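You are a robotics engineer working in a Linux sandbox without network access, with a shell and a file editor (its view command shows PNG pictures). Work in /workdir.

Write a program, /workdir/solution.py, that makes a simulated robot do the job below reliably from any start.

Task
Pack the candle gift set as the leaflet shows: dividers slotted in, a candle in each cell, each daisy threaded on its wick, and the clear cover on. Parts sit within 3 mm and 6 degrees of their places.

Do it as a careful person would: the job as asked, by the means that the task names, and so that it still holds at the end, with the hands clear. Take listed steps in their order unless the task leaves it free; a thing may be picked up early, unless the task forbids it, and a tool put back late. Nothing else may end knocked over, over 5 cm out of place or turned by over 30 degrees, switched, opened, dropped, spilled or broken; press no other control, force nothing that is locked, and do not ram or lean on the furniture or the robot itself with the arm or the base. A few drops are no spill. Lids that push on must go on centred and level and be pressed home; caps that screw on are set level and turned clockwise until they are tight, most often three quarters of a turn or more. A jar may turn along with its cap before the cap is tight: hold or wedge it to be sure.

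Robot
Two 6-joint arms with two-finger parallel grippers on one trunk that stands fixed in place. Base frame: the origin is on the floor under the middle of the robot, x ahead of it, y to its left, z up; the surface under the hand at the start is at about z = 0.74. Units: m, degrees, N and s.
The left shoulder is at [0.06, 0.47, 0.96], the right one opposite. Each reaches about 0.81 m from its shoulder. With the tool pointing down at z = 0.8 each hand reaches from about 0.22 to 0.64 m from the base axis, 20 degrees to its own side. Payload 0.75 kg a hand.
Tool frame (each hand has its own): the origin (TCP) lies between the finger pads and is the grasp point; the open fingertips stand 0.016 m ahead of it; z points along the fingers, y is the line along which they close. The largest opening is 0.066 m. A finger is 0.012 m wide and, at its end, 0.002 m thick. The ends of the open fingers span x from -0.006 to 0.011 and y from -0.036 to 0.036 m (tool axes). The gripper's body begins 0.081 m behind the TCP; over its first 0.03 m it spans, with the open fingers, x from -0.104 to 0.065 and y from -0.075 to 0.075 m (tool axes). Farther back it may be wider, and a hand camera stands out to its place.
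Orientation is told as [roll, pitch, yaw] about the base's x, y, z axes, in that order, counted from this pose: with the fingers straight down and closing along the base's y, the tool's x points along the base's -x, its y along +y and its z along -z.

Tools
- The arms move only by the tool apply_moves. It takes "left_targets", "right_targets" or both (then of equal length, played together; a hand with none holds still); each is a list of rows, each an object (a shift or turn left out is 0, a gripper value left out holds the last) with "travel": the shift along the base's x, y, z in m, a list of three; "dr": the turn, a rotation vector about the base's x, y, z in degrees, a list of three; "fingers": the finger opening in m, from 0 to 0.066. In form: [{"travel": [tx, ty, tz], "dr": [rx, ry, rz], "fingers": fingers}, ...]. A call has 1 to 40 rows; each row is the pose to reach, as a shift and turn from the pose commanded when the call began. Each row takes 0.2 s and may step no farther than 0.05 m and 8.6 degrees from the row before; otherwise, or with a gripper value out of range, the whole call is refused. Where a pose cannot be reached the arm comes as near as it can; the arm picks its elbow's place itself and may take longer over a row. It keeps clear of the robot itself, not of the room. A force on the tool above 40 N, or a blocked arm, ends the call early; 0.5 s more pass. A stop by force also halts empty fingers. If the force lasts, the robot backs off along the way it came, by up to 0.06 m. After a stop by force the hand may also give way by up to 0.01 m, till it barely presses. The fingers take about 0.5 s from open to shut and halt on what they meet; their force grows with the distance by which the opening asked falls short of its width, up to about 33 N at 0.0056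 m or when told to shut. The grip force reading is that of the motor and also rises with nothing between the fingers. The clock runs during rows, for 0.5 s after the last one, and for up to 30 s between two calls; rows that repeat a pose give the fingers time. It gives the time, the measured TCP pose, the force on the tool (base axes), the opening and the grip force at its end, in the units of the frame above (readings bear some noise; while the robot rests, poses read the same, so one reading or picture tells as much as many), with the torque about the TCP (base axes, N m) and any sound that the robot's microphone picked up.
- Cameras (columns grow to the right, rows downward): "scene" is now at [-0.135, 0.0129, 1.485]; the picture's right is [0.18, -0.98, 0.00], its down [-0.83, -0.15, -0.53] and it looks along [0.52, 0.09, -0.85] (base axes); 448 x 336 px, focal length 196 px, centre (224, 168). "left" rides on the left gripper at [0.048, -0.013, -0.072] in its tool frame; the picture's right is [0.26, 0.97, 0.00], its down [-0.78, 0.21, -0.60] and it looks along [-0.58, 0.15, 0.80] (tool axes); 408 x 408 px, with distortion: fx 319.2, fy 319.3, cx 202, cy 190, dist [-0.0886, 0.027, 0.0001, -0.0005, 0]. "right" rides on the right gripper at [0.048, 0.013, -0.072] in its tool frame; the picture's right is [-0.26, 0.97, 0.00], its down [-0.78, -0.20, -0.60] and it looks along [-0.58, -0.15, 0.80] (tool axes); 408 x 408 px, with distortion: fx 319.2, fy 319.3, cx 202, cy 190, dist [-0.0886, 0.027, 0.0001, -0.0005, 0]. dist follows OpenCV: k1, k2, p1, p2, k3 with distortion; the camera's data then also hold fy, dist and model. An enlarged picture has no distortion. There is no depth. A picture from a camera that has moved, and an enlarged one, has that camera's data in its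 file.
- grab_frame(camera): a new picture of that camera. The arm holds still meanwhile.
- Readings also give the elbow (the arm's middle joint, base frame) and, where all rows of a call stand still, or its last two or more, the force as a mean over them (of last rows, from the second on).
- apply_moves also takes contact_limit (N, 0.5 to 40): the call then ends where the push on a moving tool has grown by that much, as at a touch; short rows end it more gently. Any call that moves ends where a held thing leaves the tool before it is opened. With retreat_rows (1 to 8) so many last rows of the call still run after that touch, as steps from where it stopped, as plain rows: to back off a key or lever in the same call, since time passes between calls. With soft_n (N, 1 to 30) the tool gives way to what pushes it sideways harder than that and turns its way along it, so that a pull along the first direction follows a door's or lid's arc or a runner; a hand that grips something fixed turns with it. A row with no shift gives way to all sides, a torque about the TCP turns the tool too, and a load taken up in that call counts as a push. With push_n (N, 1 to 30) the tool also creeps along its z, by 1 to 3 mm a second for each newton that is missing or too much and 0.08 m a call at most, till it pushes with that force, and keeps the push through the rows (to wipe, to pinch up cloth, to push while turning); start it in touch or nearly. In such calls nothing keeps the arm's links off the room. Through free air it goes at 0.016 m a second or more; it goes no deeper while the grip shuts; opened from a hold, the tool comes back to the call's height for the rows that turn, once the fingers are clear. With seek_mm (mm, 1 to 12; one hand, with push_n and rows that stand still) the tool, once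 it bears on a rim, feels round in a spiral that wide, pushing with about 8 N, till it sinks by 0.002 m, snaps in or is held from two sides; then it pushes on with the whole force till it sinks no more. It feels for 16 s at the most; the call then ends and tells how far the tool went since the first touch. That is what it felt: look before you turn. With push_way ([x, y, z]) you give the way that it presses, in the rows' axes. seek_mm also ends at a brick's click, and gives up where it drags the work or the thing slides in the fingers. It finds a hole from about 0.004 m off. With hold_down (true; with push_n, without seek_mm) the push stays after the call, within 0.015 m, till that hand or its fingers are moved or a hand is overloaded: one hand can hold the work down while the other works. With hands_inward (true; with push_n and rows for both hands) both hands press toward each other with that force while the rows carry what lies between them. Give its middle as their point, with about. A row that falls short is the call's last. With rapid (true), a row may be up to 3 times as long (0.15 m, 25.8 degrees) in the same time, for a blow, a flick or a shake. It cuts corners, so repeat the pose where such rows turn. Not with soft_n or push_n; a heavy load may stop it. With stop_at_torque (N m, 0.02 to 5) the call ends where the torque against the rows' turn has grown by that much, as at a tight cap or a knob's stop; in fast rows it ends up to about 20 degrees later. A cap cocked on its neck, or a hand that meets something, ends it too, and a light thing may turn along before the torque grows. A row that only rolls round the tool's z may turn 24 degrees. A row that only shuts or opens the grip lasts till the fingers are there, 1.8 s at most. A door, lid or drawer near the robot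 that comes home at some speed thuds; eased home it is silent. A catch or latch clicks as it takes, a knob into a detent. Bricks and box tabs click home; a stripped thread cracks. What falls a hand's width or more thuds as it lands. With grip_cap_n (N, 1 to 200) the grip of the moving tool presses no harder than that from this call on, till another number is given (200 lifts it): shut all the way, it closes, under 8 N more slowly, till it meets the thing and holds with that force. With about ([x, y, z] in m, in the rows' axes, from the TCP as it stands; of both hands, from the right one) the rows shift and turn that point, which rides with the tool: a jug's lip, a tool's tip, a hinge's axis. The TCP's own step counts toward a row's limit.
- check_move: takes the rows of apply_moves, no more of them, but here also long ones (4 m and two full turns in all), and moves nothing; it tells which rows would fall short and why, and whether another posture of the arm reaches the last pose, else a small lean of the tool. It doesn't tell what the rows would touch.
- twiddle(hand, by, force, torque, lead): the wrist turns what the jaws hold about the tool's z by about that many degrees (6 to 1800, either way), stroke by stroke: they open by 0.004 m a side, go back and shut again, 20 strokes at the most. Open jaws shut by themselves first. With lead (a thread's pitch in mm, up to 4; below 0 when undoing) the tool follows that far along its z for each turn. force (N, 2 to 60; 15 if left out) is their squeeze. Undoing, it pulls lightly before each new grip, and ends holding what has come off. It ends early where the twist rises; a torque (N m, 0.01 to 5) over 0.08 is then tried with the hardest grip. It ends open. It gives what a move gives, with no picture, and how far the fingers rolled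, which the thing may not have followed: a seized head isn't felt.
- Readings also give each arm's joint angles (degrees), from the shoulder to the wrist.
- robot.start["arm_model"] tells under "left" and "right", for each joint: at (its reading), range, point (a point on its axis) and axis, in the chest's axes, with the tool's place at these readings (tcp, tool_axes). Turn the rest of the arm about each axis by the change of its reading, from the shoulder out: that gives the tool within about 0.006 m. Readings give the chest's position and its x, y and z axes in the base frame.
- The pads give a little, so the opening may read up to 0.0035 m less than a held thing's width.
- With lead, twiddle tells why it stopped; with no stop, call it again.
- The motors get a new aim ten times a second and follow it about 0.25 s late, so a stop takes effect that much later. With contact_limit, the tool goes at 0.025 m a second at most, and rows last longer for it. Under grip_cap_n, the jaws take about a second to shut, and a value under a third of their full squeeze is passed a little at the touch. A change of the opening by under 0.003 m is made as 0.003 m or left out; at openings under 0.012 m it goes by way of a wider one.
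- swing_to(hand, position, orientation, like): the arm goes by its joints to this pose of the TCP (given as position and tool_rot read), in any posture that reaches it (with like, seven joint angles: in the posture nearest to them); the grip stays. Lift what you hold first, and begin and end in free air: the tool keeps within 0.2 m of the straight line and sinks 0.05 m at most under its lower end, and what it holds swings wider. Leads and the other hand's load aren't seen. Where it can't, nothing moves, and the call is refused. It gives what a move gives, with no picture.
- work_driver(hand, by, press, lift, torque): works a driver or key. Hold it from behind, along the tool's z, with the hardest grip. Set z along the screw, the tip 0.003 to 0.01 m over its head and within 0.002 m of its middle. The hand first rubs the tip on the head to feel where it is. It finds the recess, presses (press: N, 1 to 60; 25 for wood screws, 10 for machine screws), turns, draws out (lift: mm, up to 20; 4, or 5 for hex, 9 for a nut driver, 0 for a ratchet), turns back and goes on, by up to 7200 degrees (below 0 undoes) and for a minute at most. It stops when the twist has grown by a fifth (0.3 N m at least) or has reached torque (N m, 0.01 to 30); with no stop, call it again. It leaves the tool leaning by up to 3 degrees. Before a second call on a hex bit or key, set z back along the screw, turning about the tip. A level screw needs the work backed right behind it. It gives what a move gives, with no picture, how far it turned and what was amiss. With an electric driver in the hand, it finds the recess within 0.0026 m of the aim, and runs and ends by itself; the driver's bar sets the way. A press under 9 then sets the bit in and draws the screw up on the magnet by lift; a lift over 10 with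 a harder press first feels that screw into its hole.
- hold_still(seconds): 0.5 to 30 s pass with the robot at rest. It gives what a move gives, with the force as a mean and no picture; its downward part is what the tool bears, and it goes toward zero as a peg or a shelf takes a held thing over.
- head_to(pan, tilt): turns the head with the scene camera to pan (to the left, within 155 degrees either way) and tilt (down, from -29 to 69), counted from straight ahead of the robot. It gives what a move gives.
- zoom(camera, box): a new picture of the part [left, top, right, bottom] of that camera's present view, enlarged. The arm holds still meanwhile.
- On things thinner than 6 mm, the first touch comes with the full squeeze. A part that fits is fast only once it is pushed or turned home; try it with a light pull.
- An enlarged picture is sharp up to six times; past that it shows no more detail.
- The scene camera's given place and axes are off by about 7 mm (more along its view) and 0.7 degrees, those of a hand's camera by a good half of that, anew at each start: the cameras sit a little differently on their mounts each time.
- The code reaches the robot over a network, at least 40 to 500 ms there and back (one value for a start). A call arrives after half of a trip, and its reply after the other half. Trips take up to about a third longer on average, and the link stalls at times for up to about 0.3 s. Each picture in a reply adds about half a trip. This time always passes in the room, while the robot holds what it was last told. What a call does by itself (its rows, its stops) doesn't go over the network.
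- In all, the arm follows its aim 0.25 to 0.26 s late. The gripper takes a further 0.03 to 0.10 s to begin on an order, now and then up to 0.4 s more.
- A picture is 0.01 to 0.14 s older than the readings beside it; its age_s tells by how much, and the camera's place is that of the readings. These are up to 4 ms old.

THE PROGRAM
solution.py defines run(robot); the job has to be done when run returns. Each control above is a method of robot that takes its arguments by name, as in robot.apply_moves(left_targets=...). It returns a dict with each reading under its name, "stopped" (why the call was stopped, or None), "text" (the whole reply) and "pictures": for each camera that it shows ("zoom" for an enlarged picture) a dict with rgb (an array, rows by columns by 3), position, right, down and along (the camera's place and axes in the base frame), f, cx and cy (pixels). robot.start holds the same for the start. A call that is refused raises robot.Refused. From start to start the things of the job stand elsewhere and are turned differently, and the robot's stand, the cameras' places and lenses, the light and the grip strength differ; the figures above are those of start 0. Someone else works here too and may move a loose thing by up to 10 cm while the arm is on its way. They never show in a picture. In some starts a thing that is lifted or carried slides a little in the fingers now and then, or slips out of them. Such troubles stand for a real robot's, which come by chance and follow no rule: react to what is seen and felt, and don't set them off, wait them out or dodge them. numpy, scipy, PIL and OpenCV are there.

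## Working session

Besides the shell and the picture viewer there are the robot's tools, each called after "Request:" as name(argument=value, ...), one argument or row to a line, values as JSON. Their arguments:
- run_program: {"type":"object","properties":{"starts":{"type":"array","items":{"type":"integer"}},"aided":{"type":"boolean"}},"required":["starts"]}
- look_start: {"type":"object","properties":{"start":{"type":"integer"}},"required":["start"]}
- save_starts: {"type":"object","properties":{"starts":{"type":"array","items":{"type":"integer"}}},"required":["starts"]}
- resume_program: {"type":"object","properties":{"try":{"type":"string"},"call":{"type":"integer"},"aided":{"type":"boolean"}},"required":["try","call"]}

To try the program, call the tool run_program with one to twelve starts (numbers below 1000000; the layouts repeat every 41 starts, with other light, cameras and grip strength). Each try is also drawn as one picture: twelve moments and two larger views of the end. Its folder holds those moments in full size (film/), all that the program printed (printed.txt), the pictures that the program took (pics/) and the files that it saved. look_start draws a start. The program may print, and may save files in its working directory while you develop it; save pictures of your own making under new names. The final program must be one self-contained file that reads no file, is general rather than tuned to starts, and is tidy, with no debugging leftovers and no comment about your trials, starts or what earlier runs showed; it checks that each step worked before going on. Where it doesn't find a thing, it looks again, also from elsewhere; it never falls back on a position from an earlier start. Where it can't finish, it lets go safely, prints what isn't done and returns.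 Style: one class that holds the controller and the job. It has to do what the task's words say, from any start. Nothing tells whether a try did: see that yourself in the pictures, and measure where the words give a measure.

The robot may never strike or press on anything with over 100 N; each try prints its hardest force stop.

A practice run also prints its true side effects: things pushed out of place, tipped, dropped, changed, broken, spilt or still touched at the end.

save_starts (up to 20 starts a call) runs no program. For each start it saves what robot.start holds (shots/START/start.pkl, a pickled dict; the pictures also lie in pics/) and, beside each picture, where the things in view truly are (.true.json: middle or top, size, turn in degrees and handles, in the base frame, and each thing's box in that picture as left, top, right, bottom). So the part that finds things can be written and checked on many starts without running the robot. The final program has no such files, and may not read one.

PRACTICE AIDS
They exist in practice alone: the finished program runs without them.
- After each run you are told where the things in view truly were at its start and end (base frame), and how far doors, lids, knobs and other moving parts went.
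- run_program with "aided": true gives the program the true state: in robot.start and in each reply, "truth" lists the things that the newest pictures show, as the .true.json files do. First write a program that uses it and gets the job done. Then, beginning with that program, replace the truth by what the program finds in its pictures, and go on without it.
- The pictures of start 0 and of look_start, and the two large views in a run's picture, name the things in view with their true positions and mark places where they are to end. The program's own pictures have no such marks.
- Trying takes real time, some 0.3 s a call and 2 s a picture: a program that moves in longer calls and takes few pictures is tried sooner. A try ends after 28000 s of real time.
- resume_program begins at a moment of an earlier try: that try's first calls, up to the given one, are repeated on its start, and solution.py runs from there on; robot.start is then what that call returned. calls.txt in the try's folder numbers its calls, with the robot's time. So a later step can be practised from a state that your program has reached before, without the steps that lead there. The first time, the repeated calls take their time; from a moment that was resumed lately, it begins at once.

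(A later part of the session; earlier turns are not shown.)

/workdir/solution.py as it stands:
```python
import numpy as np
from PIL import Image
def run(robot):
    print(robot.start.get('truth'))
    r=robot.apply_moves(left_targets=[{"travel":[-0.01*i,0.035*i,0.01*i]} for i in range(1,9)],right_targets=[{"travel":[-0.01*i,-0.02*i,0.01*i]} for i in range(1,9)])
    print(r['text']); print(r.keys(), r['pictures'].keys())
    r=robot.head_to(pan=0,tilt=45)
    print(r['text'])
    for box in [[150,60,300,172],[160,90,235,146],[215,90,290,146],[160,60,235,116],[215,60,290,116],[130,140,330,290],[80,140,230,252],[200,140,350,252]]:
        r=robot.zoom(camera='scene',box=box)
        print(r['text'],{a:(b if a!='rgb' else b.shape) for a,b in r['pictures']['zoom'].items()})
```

View /workdir/tmp/a.png

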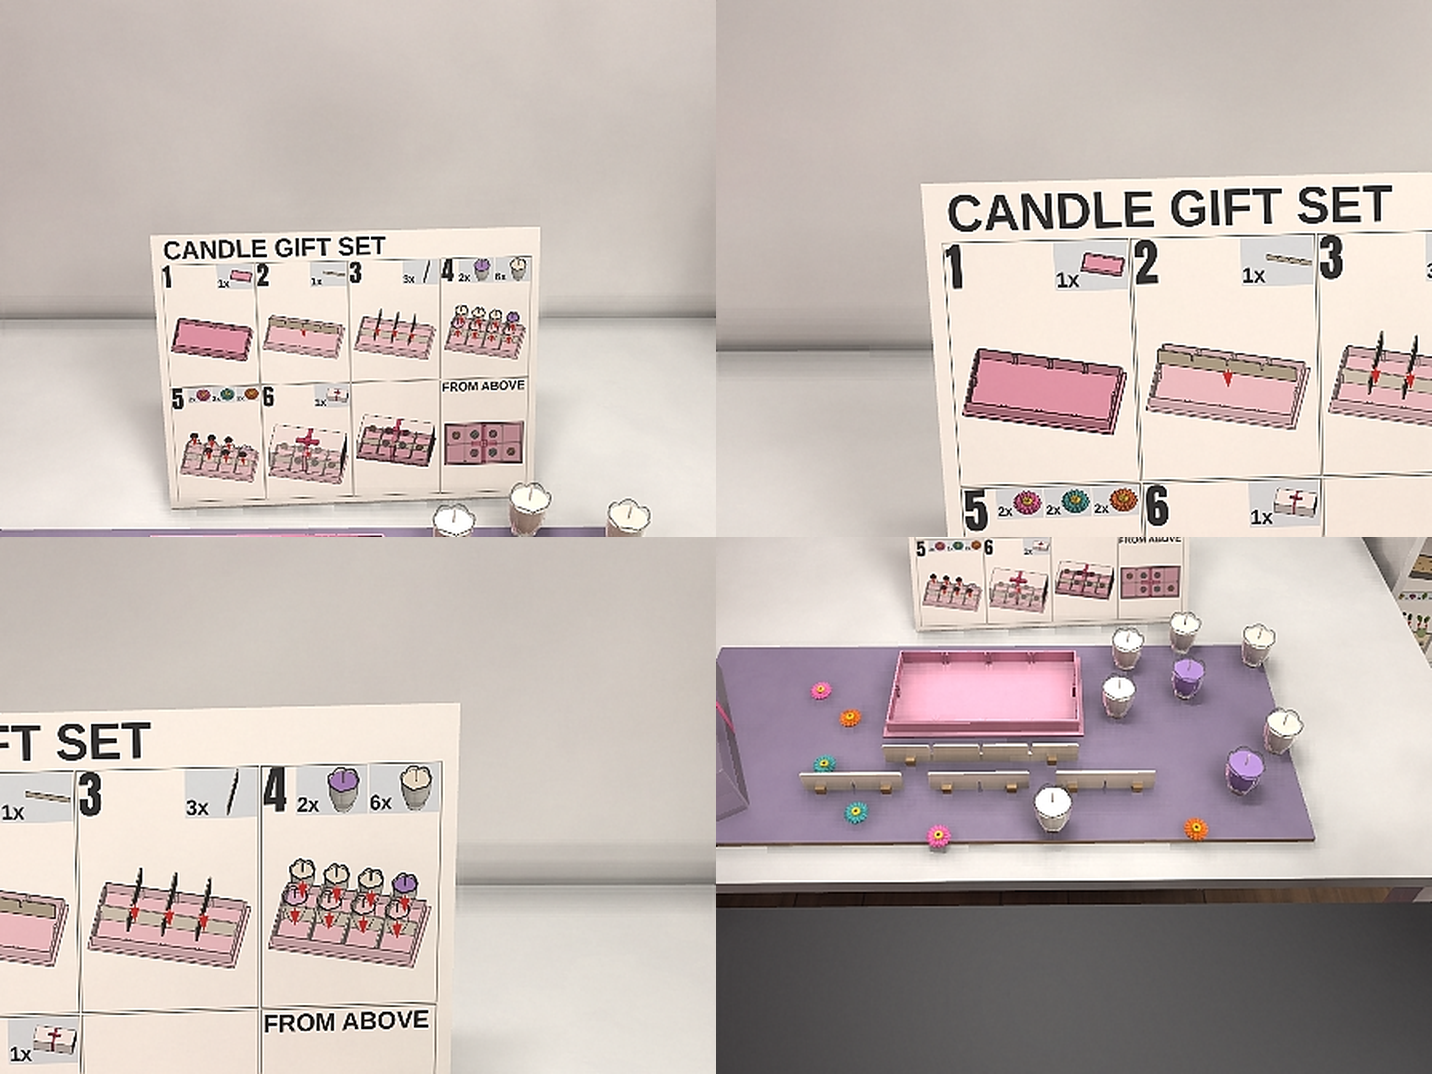

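View /workdir/tmp/b.png

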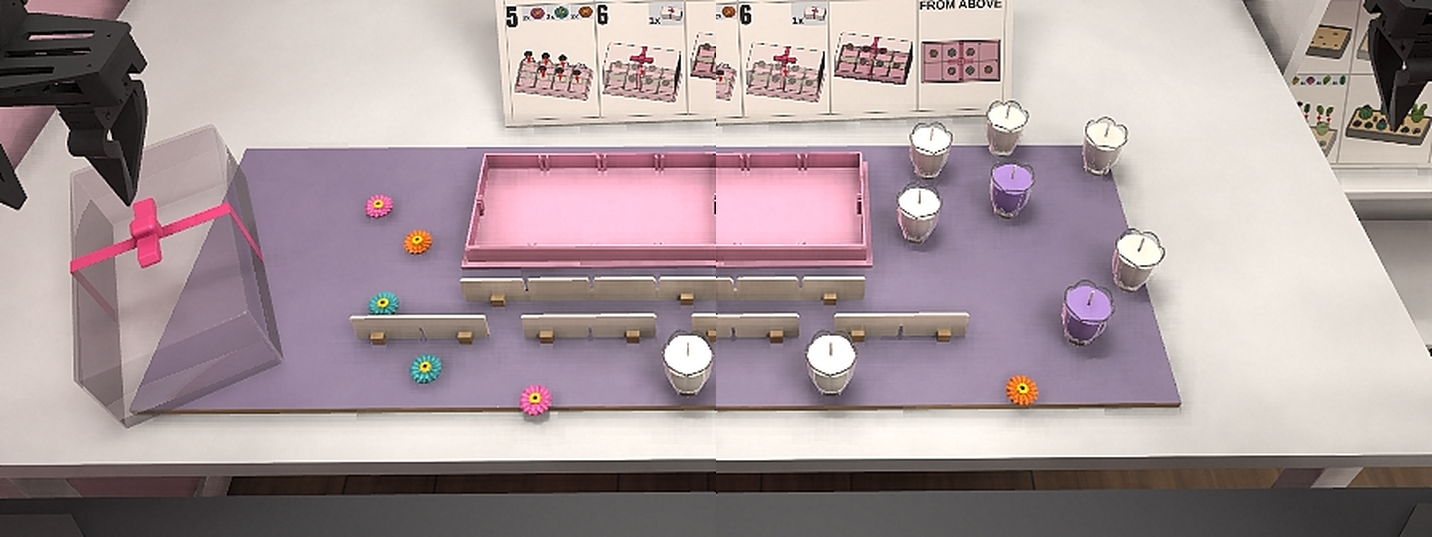

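```bash
cd /workdir; cat > lib0.py <<'E'
import numpy as np, pickle
from scipy.spatial.transform import Rotation as Rot
R0=np.diag([-1.,1,-1])
def rot(rpy): return Rot.from_euler('xyz',rpy,degrees=True).as_matrix()@R0
class B:
    def __init__(s,robot):
        s.r=robot; s.last=robot.start
        s.cmd={h:[np.array(robot.start[h+'_position']),rot(robot.start[h+'_tool_rot'])] for h in ('left','right')}
        s.n=0; s.log=[]
    def move(s,h,p,rpy=None,f=None,step=0.04,hold=0,**kw):
        p0,Ra=s.cmd[h]; R=Ra if rpy is None else rot(rpy)
        d=np.array(p)-p0; rv=Rot.from_matrix(R@Ra.T).as_rotvec(degrees=True)
        n=int(max(1,np.ceil(np.linalg.norm(d)/step),np.ceil(np.linalg.norm(rv)/8)))
        rows=[{'travel':list(d*i/n),'dr':list(rv*i/n)} for i in range(1,n+1)]
        rows+=[dict(rows[-1]) for _ in range(hold)]
        if f is not None:
            for r in rows:r['fingers']=f
        s.last=s.r.apply_moves(**{h+'_targets':rows},**kw)
        s.cmd[h]=[np.array(p,float),R]
        l=s.last
        print(h,'cmd',np.round(p,4),rpy,'->',l[h+'_position'],l[h+'_tool_rot'],'F',l[h+'_wrist_force'],'open',l[h+'_opening'],l[h+'_grip_force'],l['stopped'],flush=True)
        return l
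    def keep(s,r,tag):
        pickle.dump(r,open(f'{s.n:03d}_{tag}.pkl','wb')); s.n+=1
    def grab(s,cam,tag=''):
        r=s.r.grab_frame(camera=cam); s.keep(r,cam+tag); return r
    def zoom(s,cam,box,tag=''):
        r=s.r.zoom(camera=cam,box=[float(b) for b in box]); s.keep(r,'z'+cam+tag); return r
E
cat lib0.py > solution.py; cat >> solution.py <<'E'
def run(robot):
    b=B(robot)
    b.move('right',[0.33,-0.42,1.05],[0,0,0])
    b.move('left',[0.54,0.06,0.97],[0,-10,0])
    b.grab('left')
    for box in [[100,100,300,300],[200,60,400,260],[0,60,200,260]]:
        b.zoom('left',box)
    b.move('left',[0.56,0.15,0.90],[0,-15,0])
    b.grab('left')
    b.zoom('left',[120,100,300,280])
    b.move('left',[0.56,0.0,0.90],[0,-15,0])
    b.grab('left')
    b.zoom('left',[120,100,300,280])
    b.move('left',[0.48,0.08,0.95],[0,25,0])
    b.grab('left')
    b.move('left',[0.42,0.08,0.9],[0,0,0])
    b.grab('left')
    b.move('left',[0.32,0.15,0.88],[0,0,0])
    b.grab('left')
    b.move('left',[0.32,0.15,0.88],[0,0,0],f=0.0,hold=4)
    b.grab('left')
E
```

```text
(no output)
```

Request:
run_program(
  starts=[0],
  aided=true,
)

```text
start 0: the program ran to its end; ended at 23 s after 20 calls; force stops 0; side effects: none; picture: runs/004_start0/film.png
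truly, at the start (base frame, m): long divider middle [0.406, 0.08, 0.766], turned -90.0 degrees; short divider middle [0.365, 0.235, 0.766], turned -90.0 degrees; short divider middle [0.365, 0.08, 0.766], turned -90.0 degrees; short divider middle [0.365, -0.075, 0.766], turned -90.0 degrees; ivory tulip candle middle [0.314, -0.01, 0.783], turned 86.0 degrees; ivory tulip candle middle [0.572, -0.118, 0.783], turned 153.0 degrees; teal wax daisy middle [0.329, 0.226, 0.753], turned -74.0 degrees; ivory tulip candle middle [0.577, -0.304, 0.783], turned -73.0 degrees; pink wax daisy middle [0.297, 0.124, 0.753], turned -70.0 degrees; lilac tulip candle middle [0.517, -0.196, 0.783], turned 176.0 degrees; lilac tulip candle middle [0.364, -0.242, 0.783], turned -2.0 degrees; ivory tulip candle middle [0.424, -0.302, 0.783], turned 12.0 degrees; ivory tulip candle middle [0.485, -0.099, 0.783], turned 77.0 degrees; teal wax daisy middle [0.398, 0.279, 0.753], turned 143.0 degrees; ivory tulip candle middle [0.605, -0.203, 0.783], turned -89.0 degrees; orange wax daisy middle [0.304, -0.179, 0.753], turned 47.0 degrees
truly, at the end (base frame, m): long divider middle [0.406, 0.08, 0.766], turned -90.0 degrees; short divider middle [0.365, 0.235, 0.766], turned -90.0 degrees; short divider middle [0.365, 0.08, 0.766], turned -90.0 degrees; short divider middle [0.365, -0.075, 0.766], turned -90.0 degrees; ivory tulip candle middle [0.314, -0.01, 0.783], turned 86.0 degrees; ivory tulip candle middle [0.572, -0.118, 0.783], turned 153.0 degrees; ivory tulip candle middle [0.577, -0.304, 0.783], turned -73.0 degrees; pink wax daisy middle [0.297, 0.124, 0.753], turned -70.0 degrees; lilac tulip candle middle [0.517, -0.196, 0.783], turned 176.0 degrees; lilac tulip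 candle middle [0.364, -0.242, 0.783], turned -2.0 degrees; ivory tulip candle middle [0.424, -0.302, 0.783], turned 12.0 degrees; ivory tulip candle middle [0.485, -0.099, 0.783], turned 77.0 degrees; ivory tulip candle middle [0.605, -0.203, 0.783], turned -89.0 degrees; orange wax daisy middle [0.304, -0.179, 0.753], turned 47.0 degrees; clear cover middle [0.423, 0.476, 0.799], turned 26.0 degrees; purple work board middle [0.453, 0.08, 0.75], turned -90.0 degrees
right cmd [ 0.33 -0.42  1.05] [0, 0, 0] -> [0.3348, -0.4177, 1.0534] [0.5, -0.4, -0.1] F [4.7, 1.0, 1.3] open 0.0661 0.1 None
left cmd [0.54 0.06 0.97] [0, -10, 0] -> [0.484, 0.0687, 0.9811] [-0.7, -7.1, 0.0] F [-3.4, 3.3, -0.3] open 0.0661 0.0 None
left cmd [0.56 0.15 0.9 ] [0, -15, 0] -> [0.5019, 0.161, 0.8964] [0.8, -10.5, 0.2] F [8.5, -5.3, -0.5] open 0.0661 0.1 None
left cmd [0.56 0.   0.9 ] [0, -15, 0] -> [0.5011, 0.0364, 0.9043] [0.0, -12.0, -0.3] F [-2.8, 1.8, 0.6] open 0.0661 0.1 None
left cmd [0.48 0.08 0.95] [0, 25, 0] -> [0.423, 0.1177, 0.9407] [1.2, 29.1, 1.1] F [2.7, -1.6, -2.4] open 0.0661 0.1 None
left cmd [0.42 0.08 0.9 ] [0, 0, 0] -> [0.3636, 0.118, 0.8998] [0.4, 3.8, -0.2] F [5.8, -5.1, -1.7] open 0.0661 0.0 None
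left cmd [0.32 0.15 0.88] [0, 0, 0] -> [0.2664, 0.1859, 0.8873] [0.3, 3.0, -0.2] F [3.6, -3.9, -1.0] open 0.0661 0.0 None
left cmd [0.32 0.15 0.88] [0, 0, 0] -> [0.2651, 0.1866, 0.8877] [0.3, 3.1, -0.2] F [0.9, -0.6, -0.9] open 0.0 25.9 None
```

```bash
cd /workdir; ls runs/004_start0 runs/004_start0/pics; p=runs/004_start0/pics; python3 - <<'E'
from PIL import Image
import glob
fs=sorted(glob.glob('/workdir/runs/004_start0/pics/0*.png'))[3:]
print(fs)
ims=[Image.open(f).convert('RGB').rotate(180) for f in fs]
M=Image.new('RGB',(408*4,408*3))
for k,i in enumerate(ims): M.paste(i,((k%4)*408,(k//4)*408))
M.save('/workdir/tmp/a.png')
E
```

```text
runs/004_start0:
000_left.pkl
001_zleft.pkl
002_zleft.pkl
003_zleft.pkl
004_left.pkl
005_zleft.pkl
006_left.pkl
007_zleft.pkl
008_left.pkl
009_left.pkl
010_left.pkl
011_left.pkl
calls.txt
film
film.png
pics
printed.txt
solution.py

runs/004_start0/pics:
000_left.json
000_left.png
000_right.json
000_right.png
000_scene.json
000_scene.png
003_left.json
003_left.png
004_zoom.json
004_zoom.png
005_zoom.json
005_zoom.png
007_zoom.json
007_zoom.png
009_left.json
009_left.png
010_zoom.json
010_zoom.png
013_left.json
013_left.png
014_zoom.json
014_zoom.png
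016_left.json
016_left.png
019_left.json
019_left.png
021_left.json
021_left.png
024_left.json
024_left.png
['/workdir/runs/004_start0/pics/003_left.png', '/workdir/runs/004_start0/pics/004_zoom.png', '/workdir/runs/004_start0/pics/005_zoom.png', '/workdir/runs/004_start0/pics/007_zoom.png', '/workdir/runs/004_start0/pics/009_left.png', '/workdir/runs/004_start0/pics/010_zoom.png', '/workdir/runs/004_start0/pics/013_left.png', '/workdir/runs/004_start0/pics/014_zoom.png', '/workdir/runs/004_start0/pics/016_left.png', '/workdir/runs/004_start0/pics/019_left.png', '/workdir/runs/004_start0/pics/021_left.png', '/workdir/runs/004_start0/pics/024_left.png']
```

View /workdir/tmp/a.png

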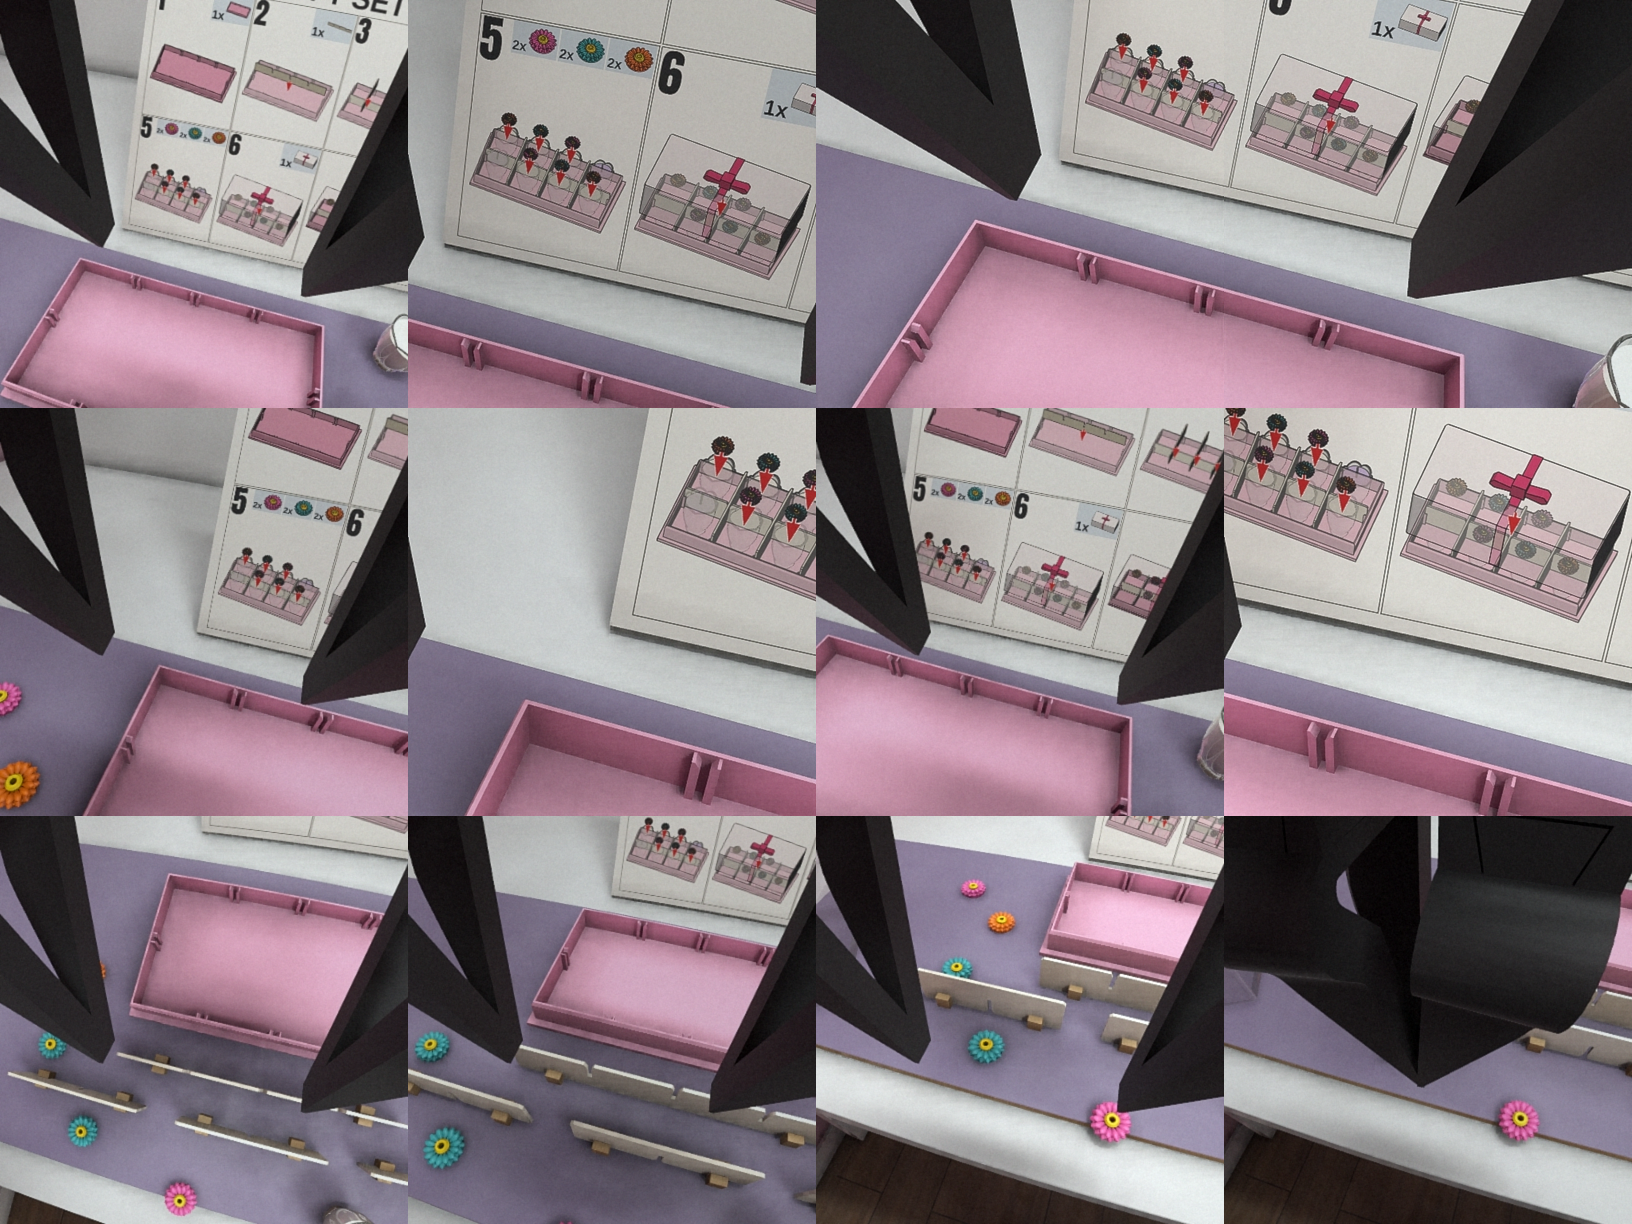

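```bash
cd /workdir; python3 - <<'E'
from PIL import Image, ImageEnhance
p='/workdir/runs/004_start0/pics/'
a=Image.open(p+'010_zoom.png').rotate(180).crop((268,10,408,150)).resize((700,700),Image.LANCZOS)
b=Image.open(p+'014_zoom.png').rotate(180).crop((0,0,140,140)).resize((700,700),Image.LANCZOS)
M=Image.new('RGB',(1400,700)); M.paste(a,(0,0)); M.paste(b,(700,0))
M=M.point(lambda v:int(255*(v/255)**0.6)); M=ImageEnhance.Color(M).enhance(2)
M.save('tmp/a.png')
import pickle,glob
th={}
for f in sorted(glob.glob('runs/004_start0/*.pkl')):
    d=pickle.load(open(f,'rb'))
    t=d.get('truth')
    print(f,list(d.keys())[:4],type(t),len(t) if t else None)
    for x in (t or []):
        th[(x['name'],tuple(x.get('centre',x.get('top',[]))))]=x
for k,v in sorted(th.items()): print(v)
E
```

```text
runs/004_start0/000_left.pkl ['stopped', 'text', 'taken', 'truth'] <class 'list'> 16
runs/004_start0/001_zleft.pkl ['stopped', 'text', '2.00 times; it has an f, cx and cy of its own', 'truth'] <class 'list'> 16
runs/004_start0/002_zleft.pkl ['stopped', 'text', '1.95 times; it has an f, cx and cy of its own', 'truth'] <class 'list'> 16
runs/004_start0/003_zleft.pkl ['stopped', 'text', '1.95 times; it has an f, cx and cy of its own', 'truth'] <class 'list'> 16
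runs/004_start0/004_left.pkl ['stopped', 'text', 'taken', 'truth'] <class 'list'> 16
runs/004_start0/005_zleft.pkl ['stopped', 'text', '2.23 times; it has an f, cx and cy of its own', 'truth'] <class 'list'> 16
runs/004_start0/006_left.pkl ['stopped', 'text', 'taken', 'truth'] <class 'list'> 16
runs/004_start0/007_zleft.pkl ['stopped', 'text', '2.23 times; it has an f, cx and cy of its own', 'truth'] <class 'list'> 16
runs/004_start0/008_left.pkl ['stopped', 'text', 'taken', 'truth'] <class 'list'> 16
runs/004_start0/009_left.pkl ['stopped', 'text', 'taken', 'truth'] <class 'list'> 16
runs/004_start0/010_left.pkl ['stopped', 'text', 'taken', 'truth'] <class 'list'> 16
runs/004_start0/011_left.pkl ['stopped', 'text', 'taken', 'truth'] <class 'list'> 16
{'name': 'card gift tray', 'centre': [0.513, 0.08, 0.762], 'size': [0.265, 0.141, 0.027], 'yaw': -90.0, 'tilt': 0, 'foot_top_z': [0.749, 0.776]}
{'name': 'clear cover', 'centre': [0.423, 0.476, 0.799], 'size': [0.262, 0.138, 0.101], 'yaw': 26.0, 'tilt': 4, 'foot_top_z': [0.74, 0.857]}
{'name': 'ivory tulip candle', 'centre': [0.314, -0.01, 0.783], 'size': [0.044, 0.043, 0.069], 'yaw': 86.0, 'tilt': 0, 'foot_top_z': [0.749, 0.818]}
{'name': 'ivory tulip candle', 'centre': [0.424, -0.302, 0.783], 'size': [0.044, 0.043, 0.069], 'yaw': 12.0, 'tilt': 0, 'foot_top_z': [0.749, 0.818]}
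{'name': 'ivory tulip candle', 'centre': [0.485, -0.099, 0.783], 'size': [0.044, 0.043, 0.069], 'yaw': 77.0, 'tilt': 0, 'foot_top_z': [0.749, 0.818]}
{'name': 'ivory tulip candle', 'centre': [0.572, -0.118, 0.783], 'size': [0.044, 0.043, 0.069], 'yaw': 153.0, 'tilt': 0, 'foot_top_z': [0.749, 0.818]}
{'name': 'ivory tulip candle', 'centre': [0.577, -0.304, 0.783], 'size': [0.044, 0.043, 0.069], 'yaw': -73.0, 'tilt': 0, 'foot_top_z': [0.749, 0.818]}
{'name': 'ivory tulip candle', 'centre': [0.605, -0.203, 0.783], 'size': [0.044, 0.043, 0.069], 'yaw': -89.0, 'tilt': 0, 'foot_top_z': [0.749, 0.818]}
{'name': 'lilac tulip candle', 'centre': [0.364, -0.242, 0.783], 'size': [0.044, 0.043, 0.069], 'yaw': -2.0, 'tilt': 0, 'foot_top_z': [0.749, 0.818]}
{'name': 'lilac tulip candle', 'centre': [0.517, -0.196, 0.783], 'size': [0.044, 0.043, 0.069], 'yaw': 176.0, 'tilt': 0, 'foot_top_z': [0.749, 0.818]}
{'name': 'long divider', 'centre': [0.406, 0.08, 0.766], 'size': [0.246, 0.003, 0.034], 'yaw': -90.0, 'tilt': 0, 'foot_top_z': [0.749, 0.783]}
{'name': 'orange wax daisy', 'centre': [0.304, -0.179, 0.753], 'size': [0.027, 0.027, 0.009], 'yaw': 47.0, 'tilt': 0, 'foot_top_z': [0.749, 0.758]}
{'name': 'orange wax daisy', 'centre': [0.474, 0.261, 0.753], 'size': [0.027, 0.027, 0.009], 'yaw': -145.0, 'tilt': 0, 'foot_top_z': [0.749, 0.758]}
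{'name': 'pink wax daisy', 'centre': [0.297, 0.124, 0.753], 'size': [0.027, 0.027, 0.009], 'yaw': -70.0, 'tilt': 0, 'foot_top_z': [0.749, 0.758]}
{'name': 'pink wax daisy', 'centre': [0.522, 0.311, 0.753], 'size': [0.027, 0.027, 0.009], 'yaw': -98.0, 'tilt': 0, 'foot_top_z': [0.749, 0.758]}
{'name': 'purple work board', 'centre': [0.453, 0.08, 0.75], 'size': [0.8, 0.32, 0.021], 'yaw': -90.0, 'tilt': 0, 'foot_top_z': [0.74, 0.761]}
{'name': 'short divider', 'centre': [0.365, -0.075, 0.766], 'size': [0.122, 0.003, 0.034], 'yaw': -90.0, 'tilt': 0, 'foot_top_z': [0.749, 0.783]}
{'name': 'short divider', 'centre': [0.365, 0.08, 0.766], 'size': [0.122, 0.003, 0.034], 'yaw': -90.0, 'tilt': 0, 'foot_top_z': [0.749, 0.783]}
{'name': 'short divider', 'centre': [0.365, 0.235, 0.766], 'size': [0.122, 0.003, 0.034], 'yaw': -90.0, 'tilt': 0, 'foot_top_z': [0.749, 0.783]}
{'name': 'teal wax daisy', 'centre': [0.329, 0.226, 0.753], 'size': [0.027, 0.027, 0.009], 'yaw': -74.0, 'tilt': 0, 'foot_top_z': [0.749, 0.758]}
{'name': 'teal wax daisy', 'centre': [0.398, 0.279, 0.753], 'size': [0.027, 0.027, 0.009], 'yaw': 143.0, 'tilt': 0, 'foot_top_z': [0.749, 0.758]}
```

View /workdir/tmp/a.png

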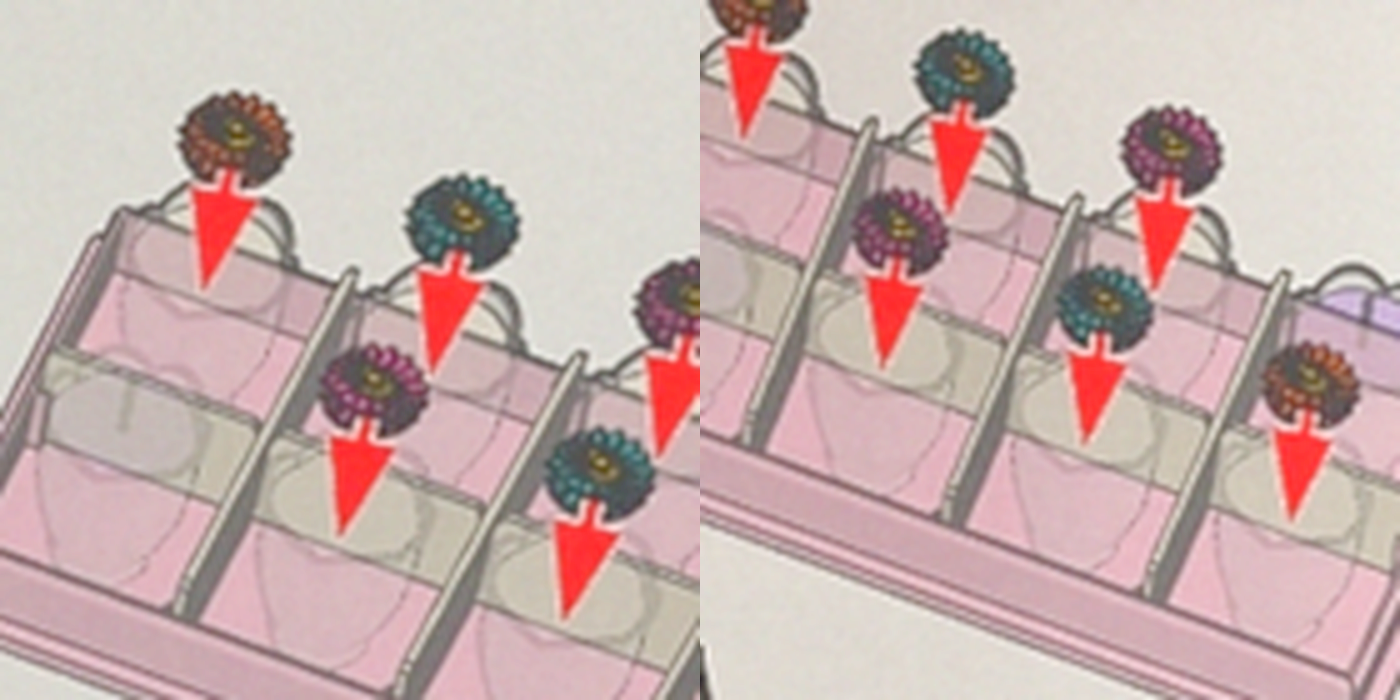

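```bash
cd /workdir; cat lib0.py > solution.py; cat >> solution.py <<'E'
def run(robot):
    b=B(robot)
    b.move('right',[0.36,-0.42,1.12],[0,0,0])
    b.move('left',[0.36,0.45,1.12],[0,0,0])
    robot.head_to(pan=14,tilt=48)
    r=b.grab('scene')
    b.zoom('scene',[100,75,350,262.5])
    P=r['pictures']['scene']
    def proj(p):
        d=np.array(p)-P['position']; z=d@P['along']; return P['cx']+P['f']*(d@P['right'])/z,P['cy']+P['f']*(d@P['down'])/z
    y=[t for t in robot.start['truth'] if t['name']=='long divider'][0]['centre'][1]
    for p,w in (([0.74,y,0.84],40),([0.45,y+0.33,0.76],55),([0.45,y,0.76],55),([0.45,y-0.28,0.76],55)):
        u,v=proj(p); b.zoom('scene',[u-w,v-w*.75,u+w,v+w*.75])
E
```

```text
(no output)
```

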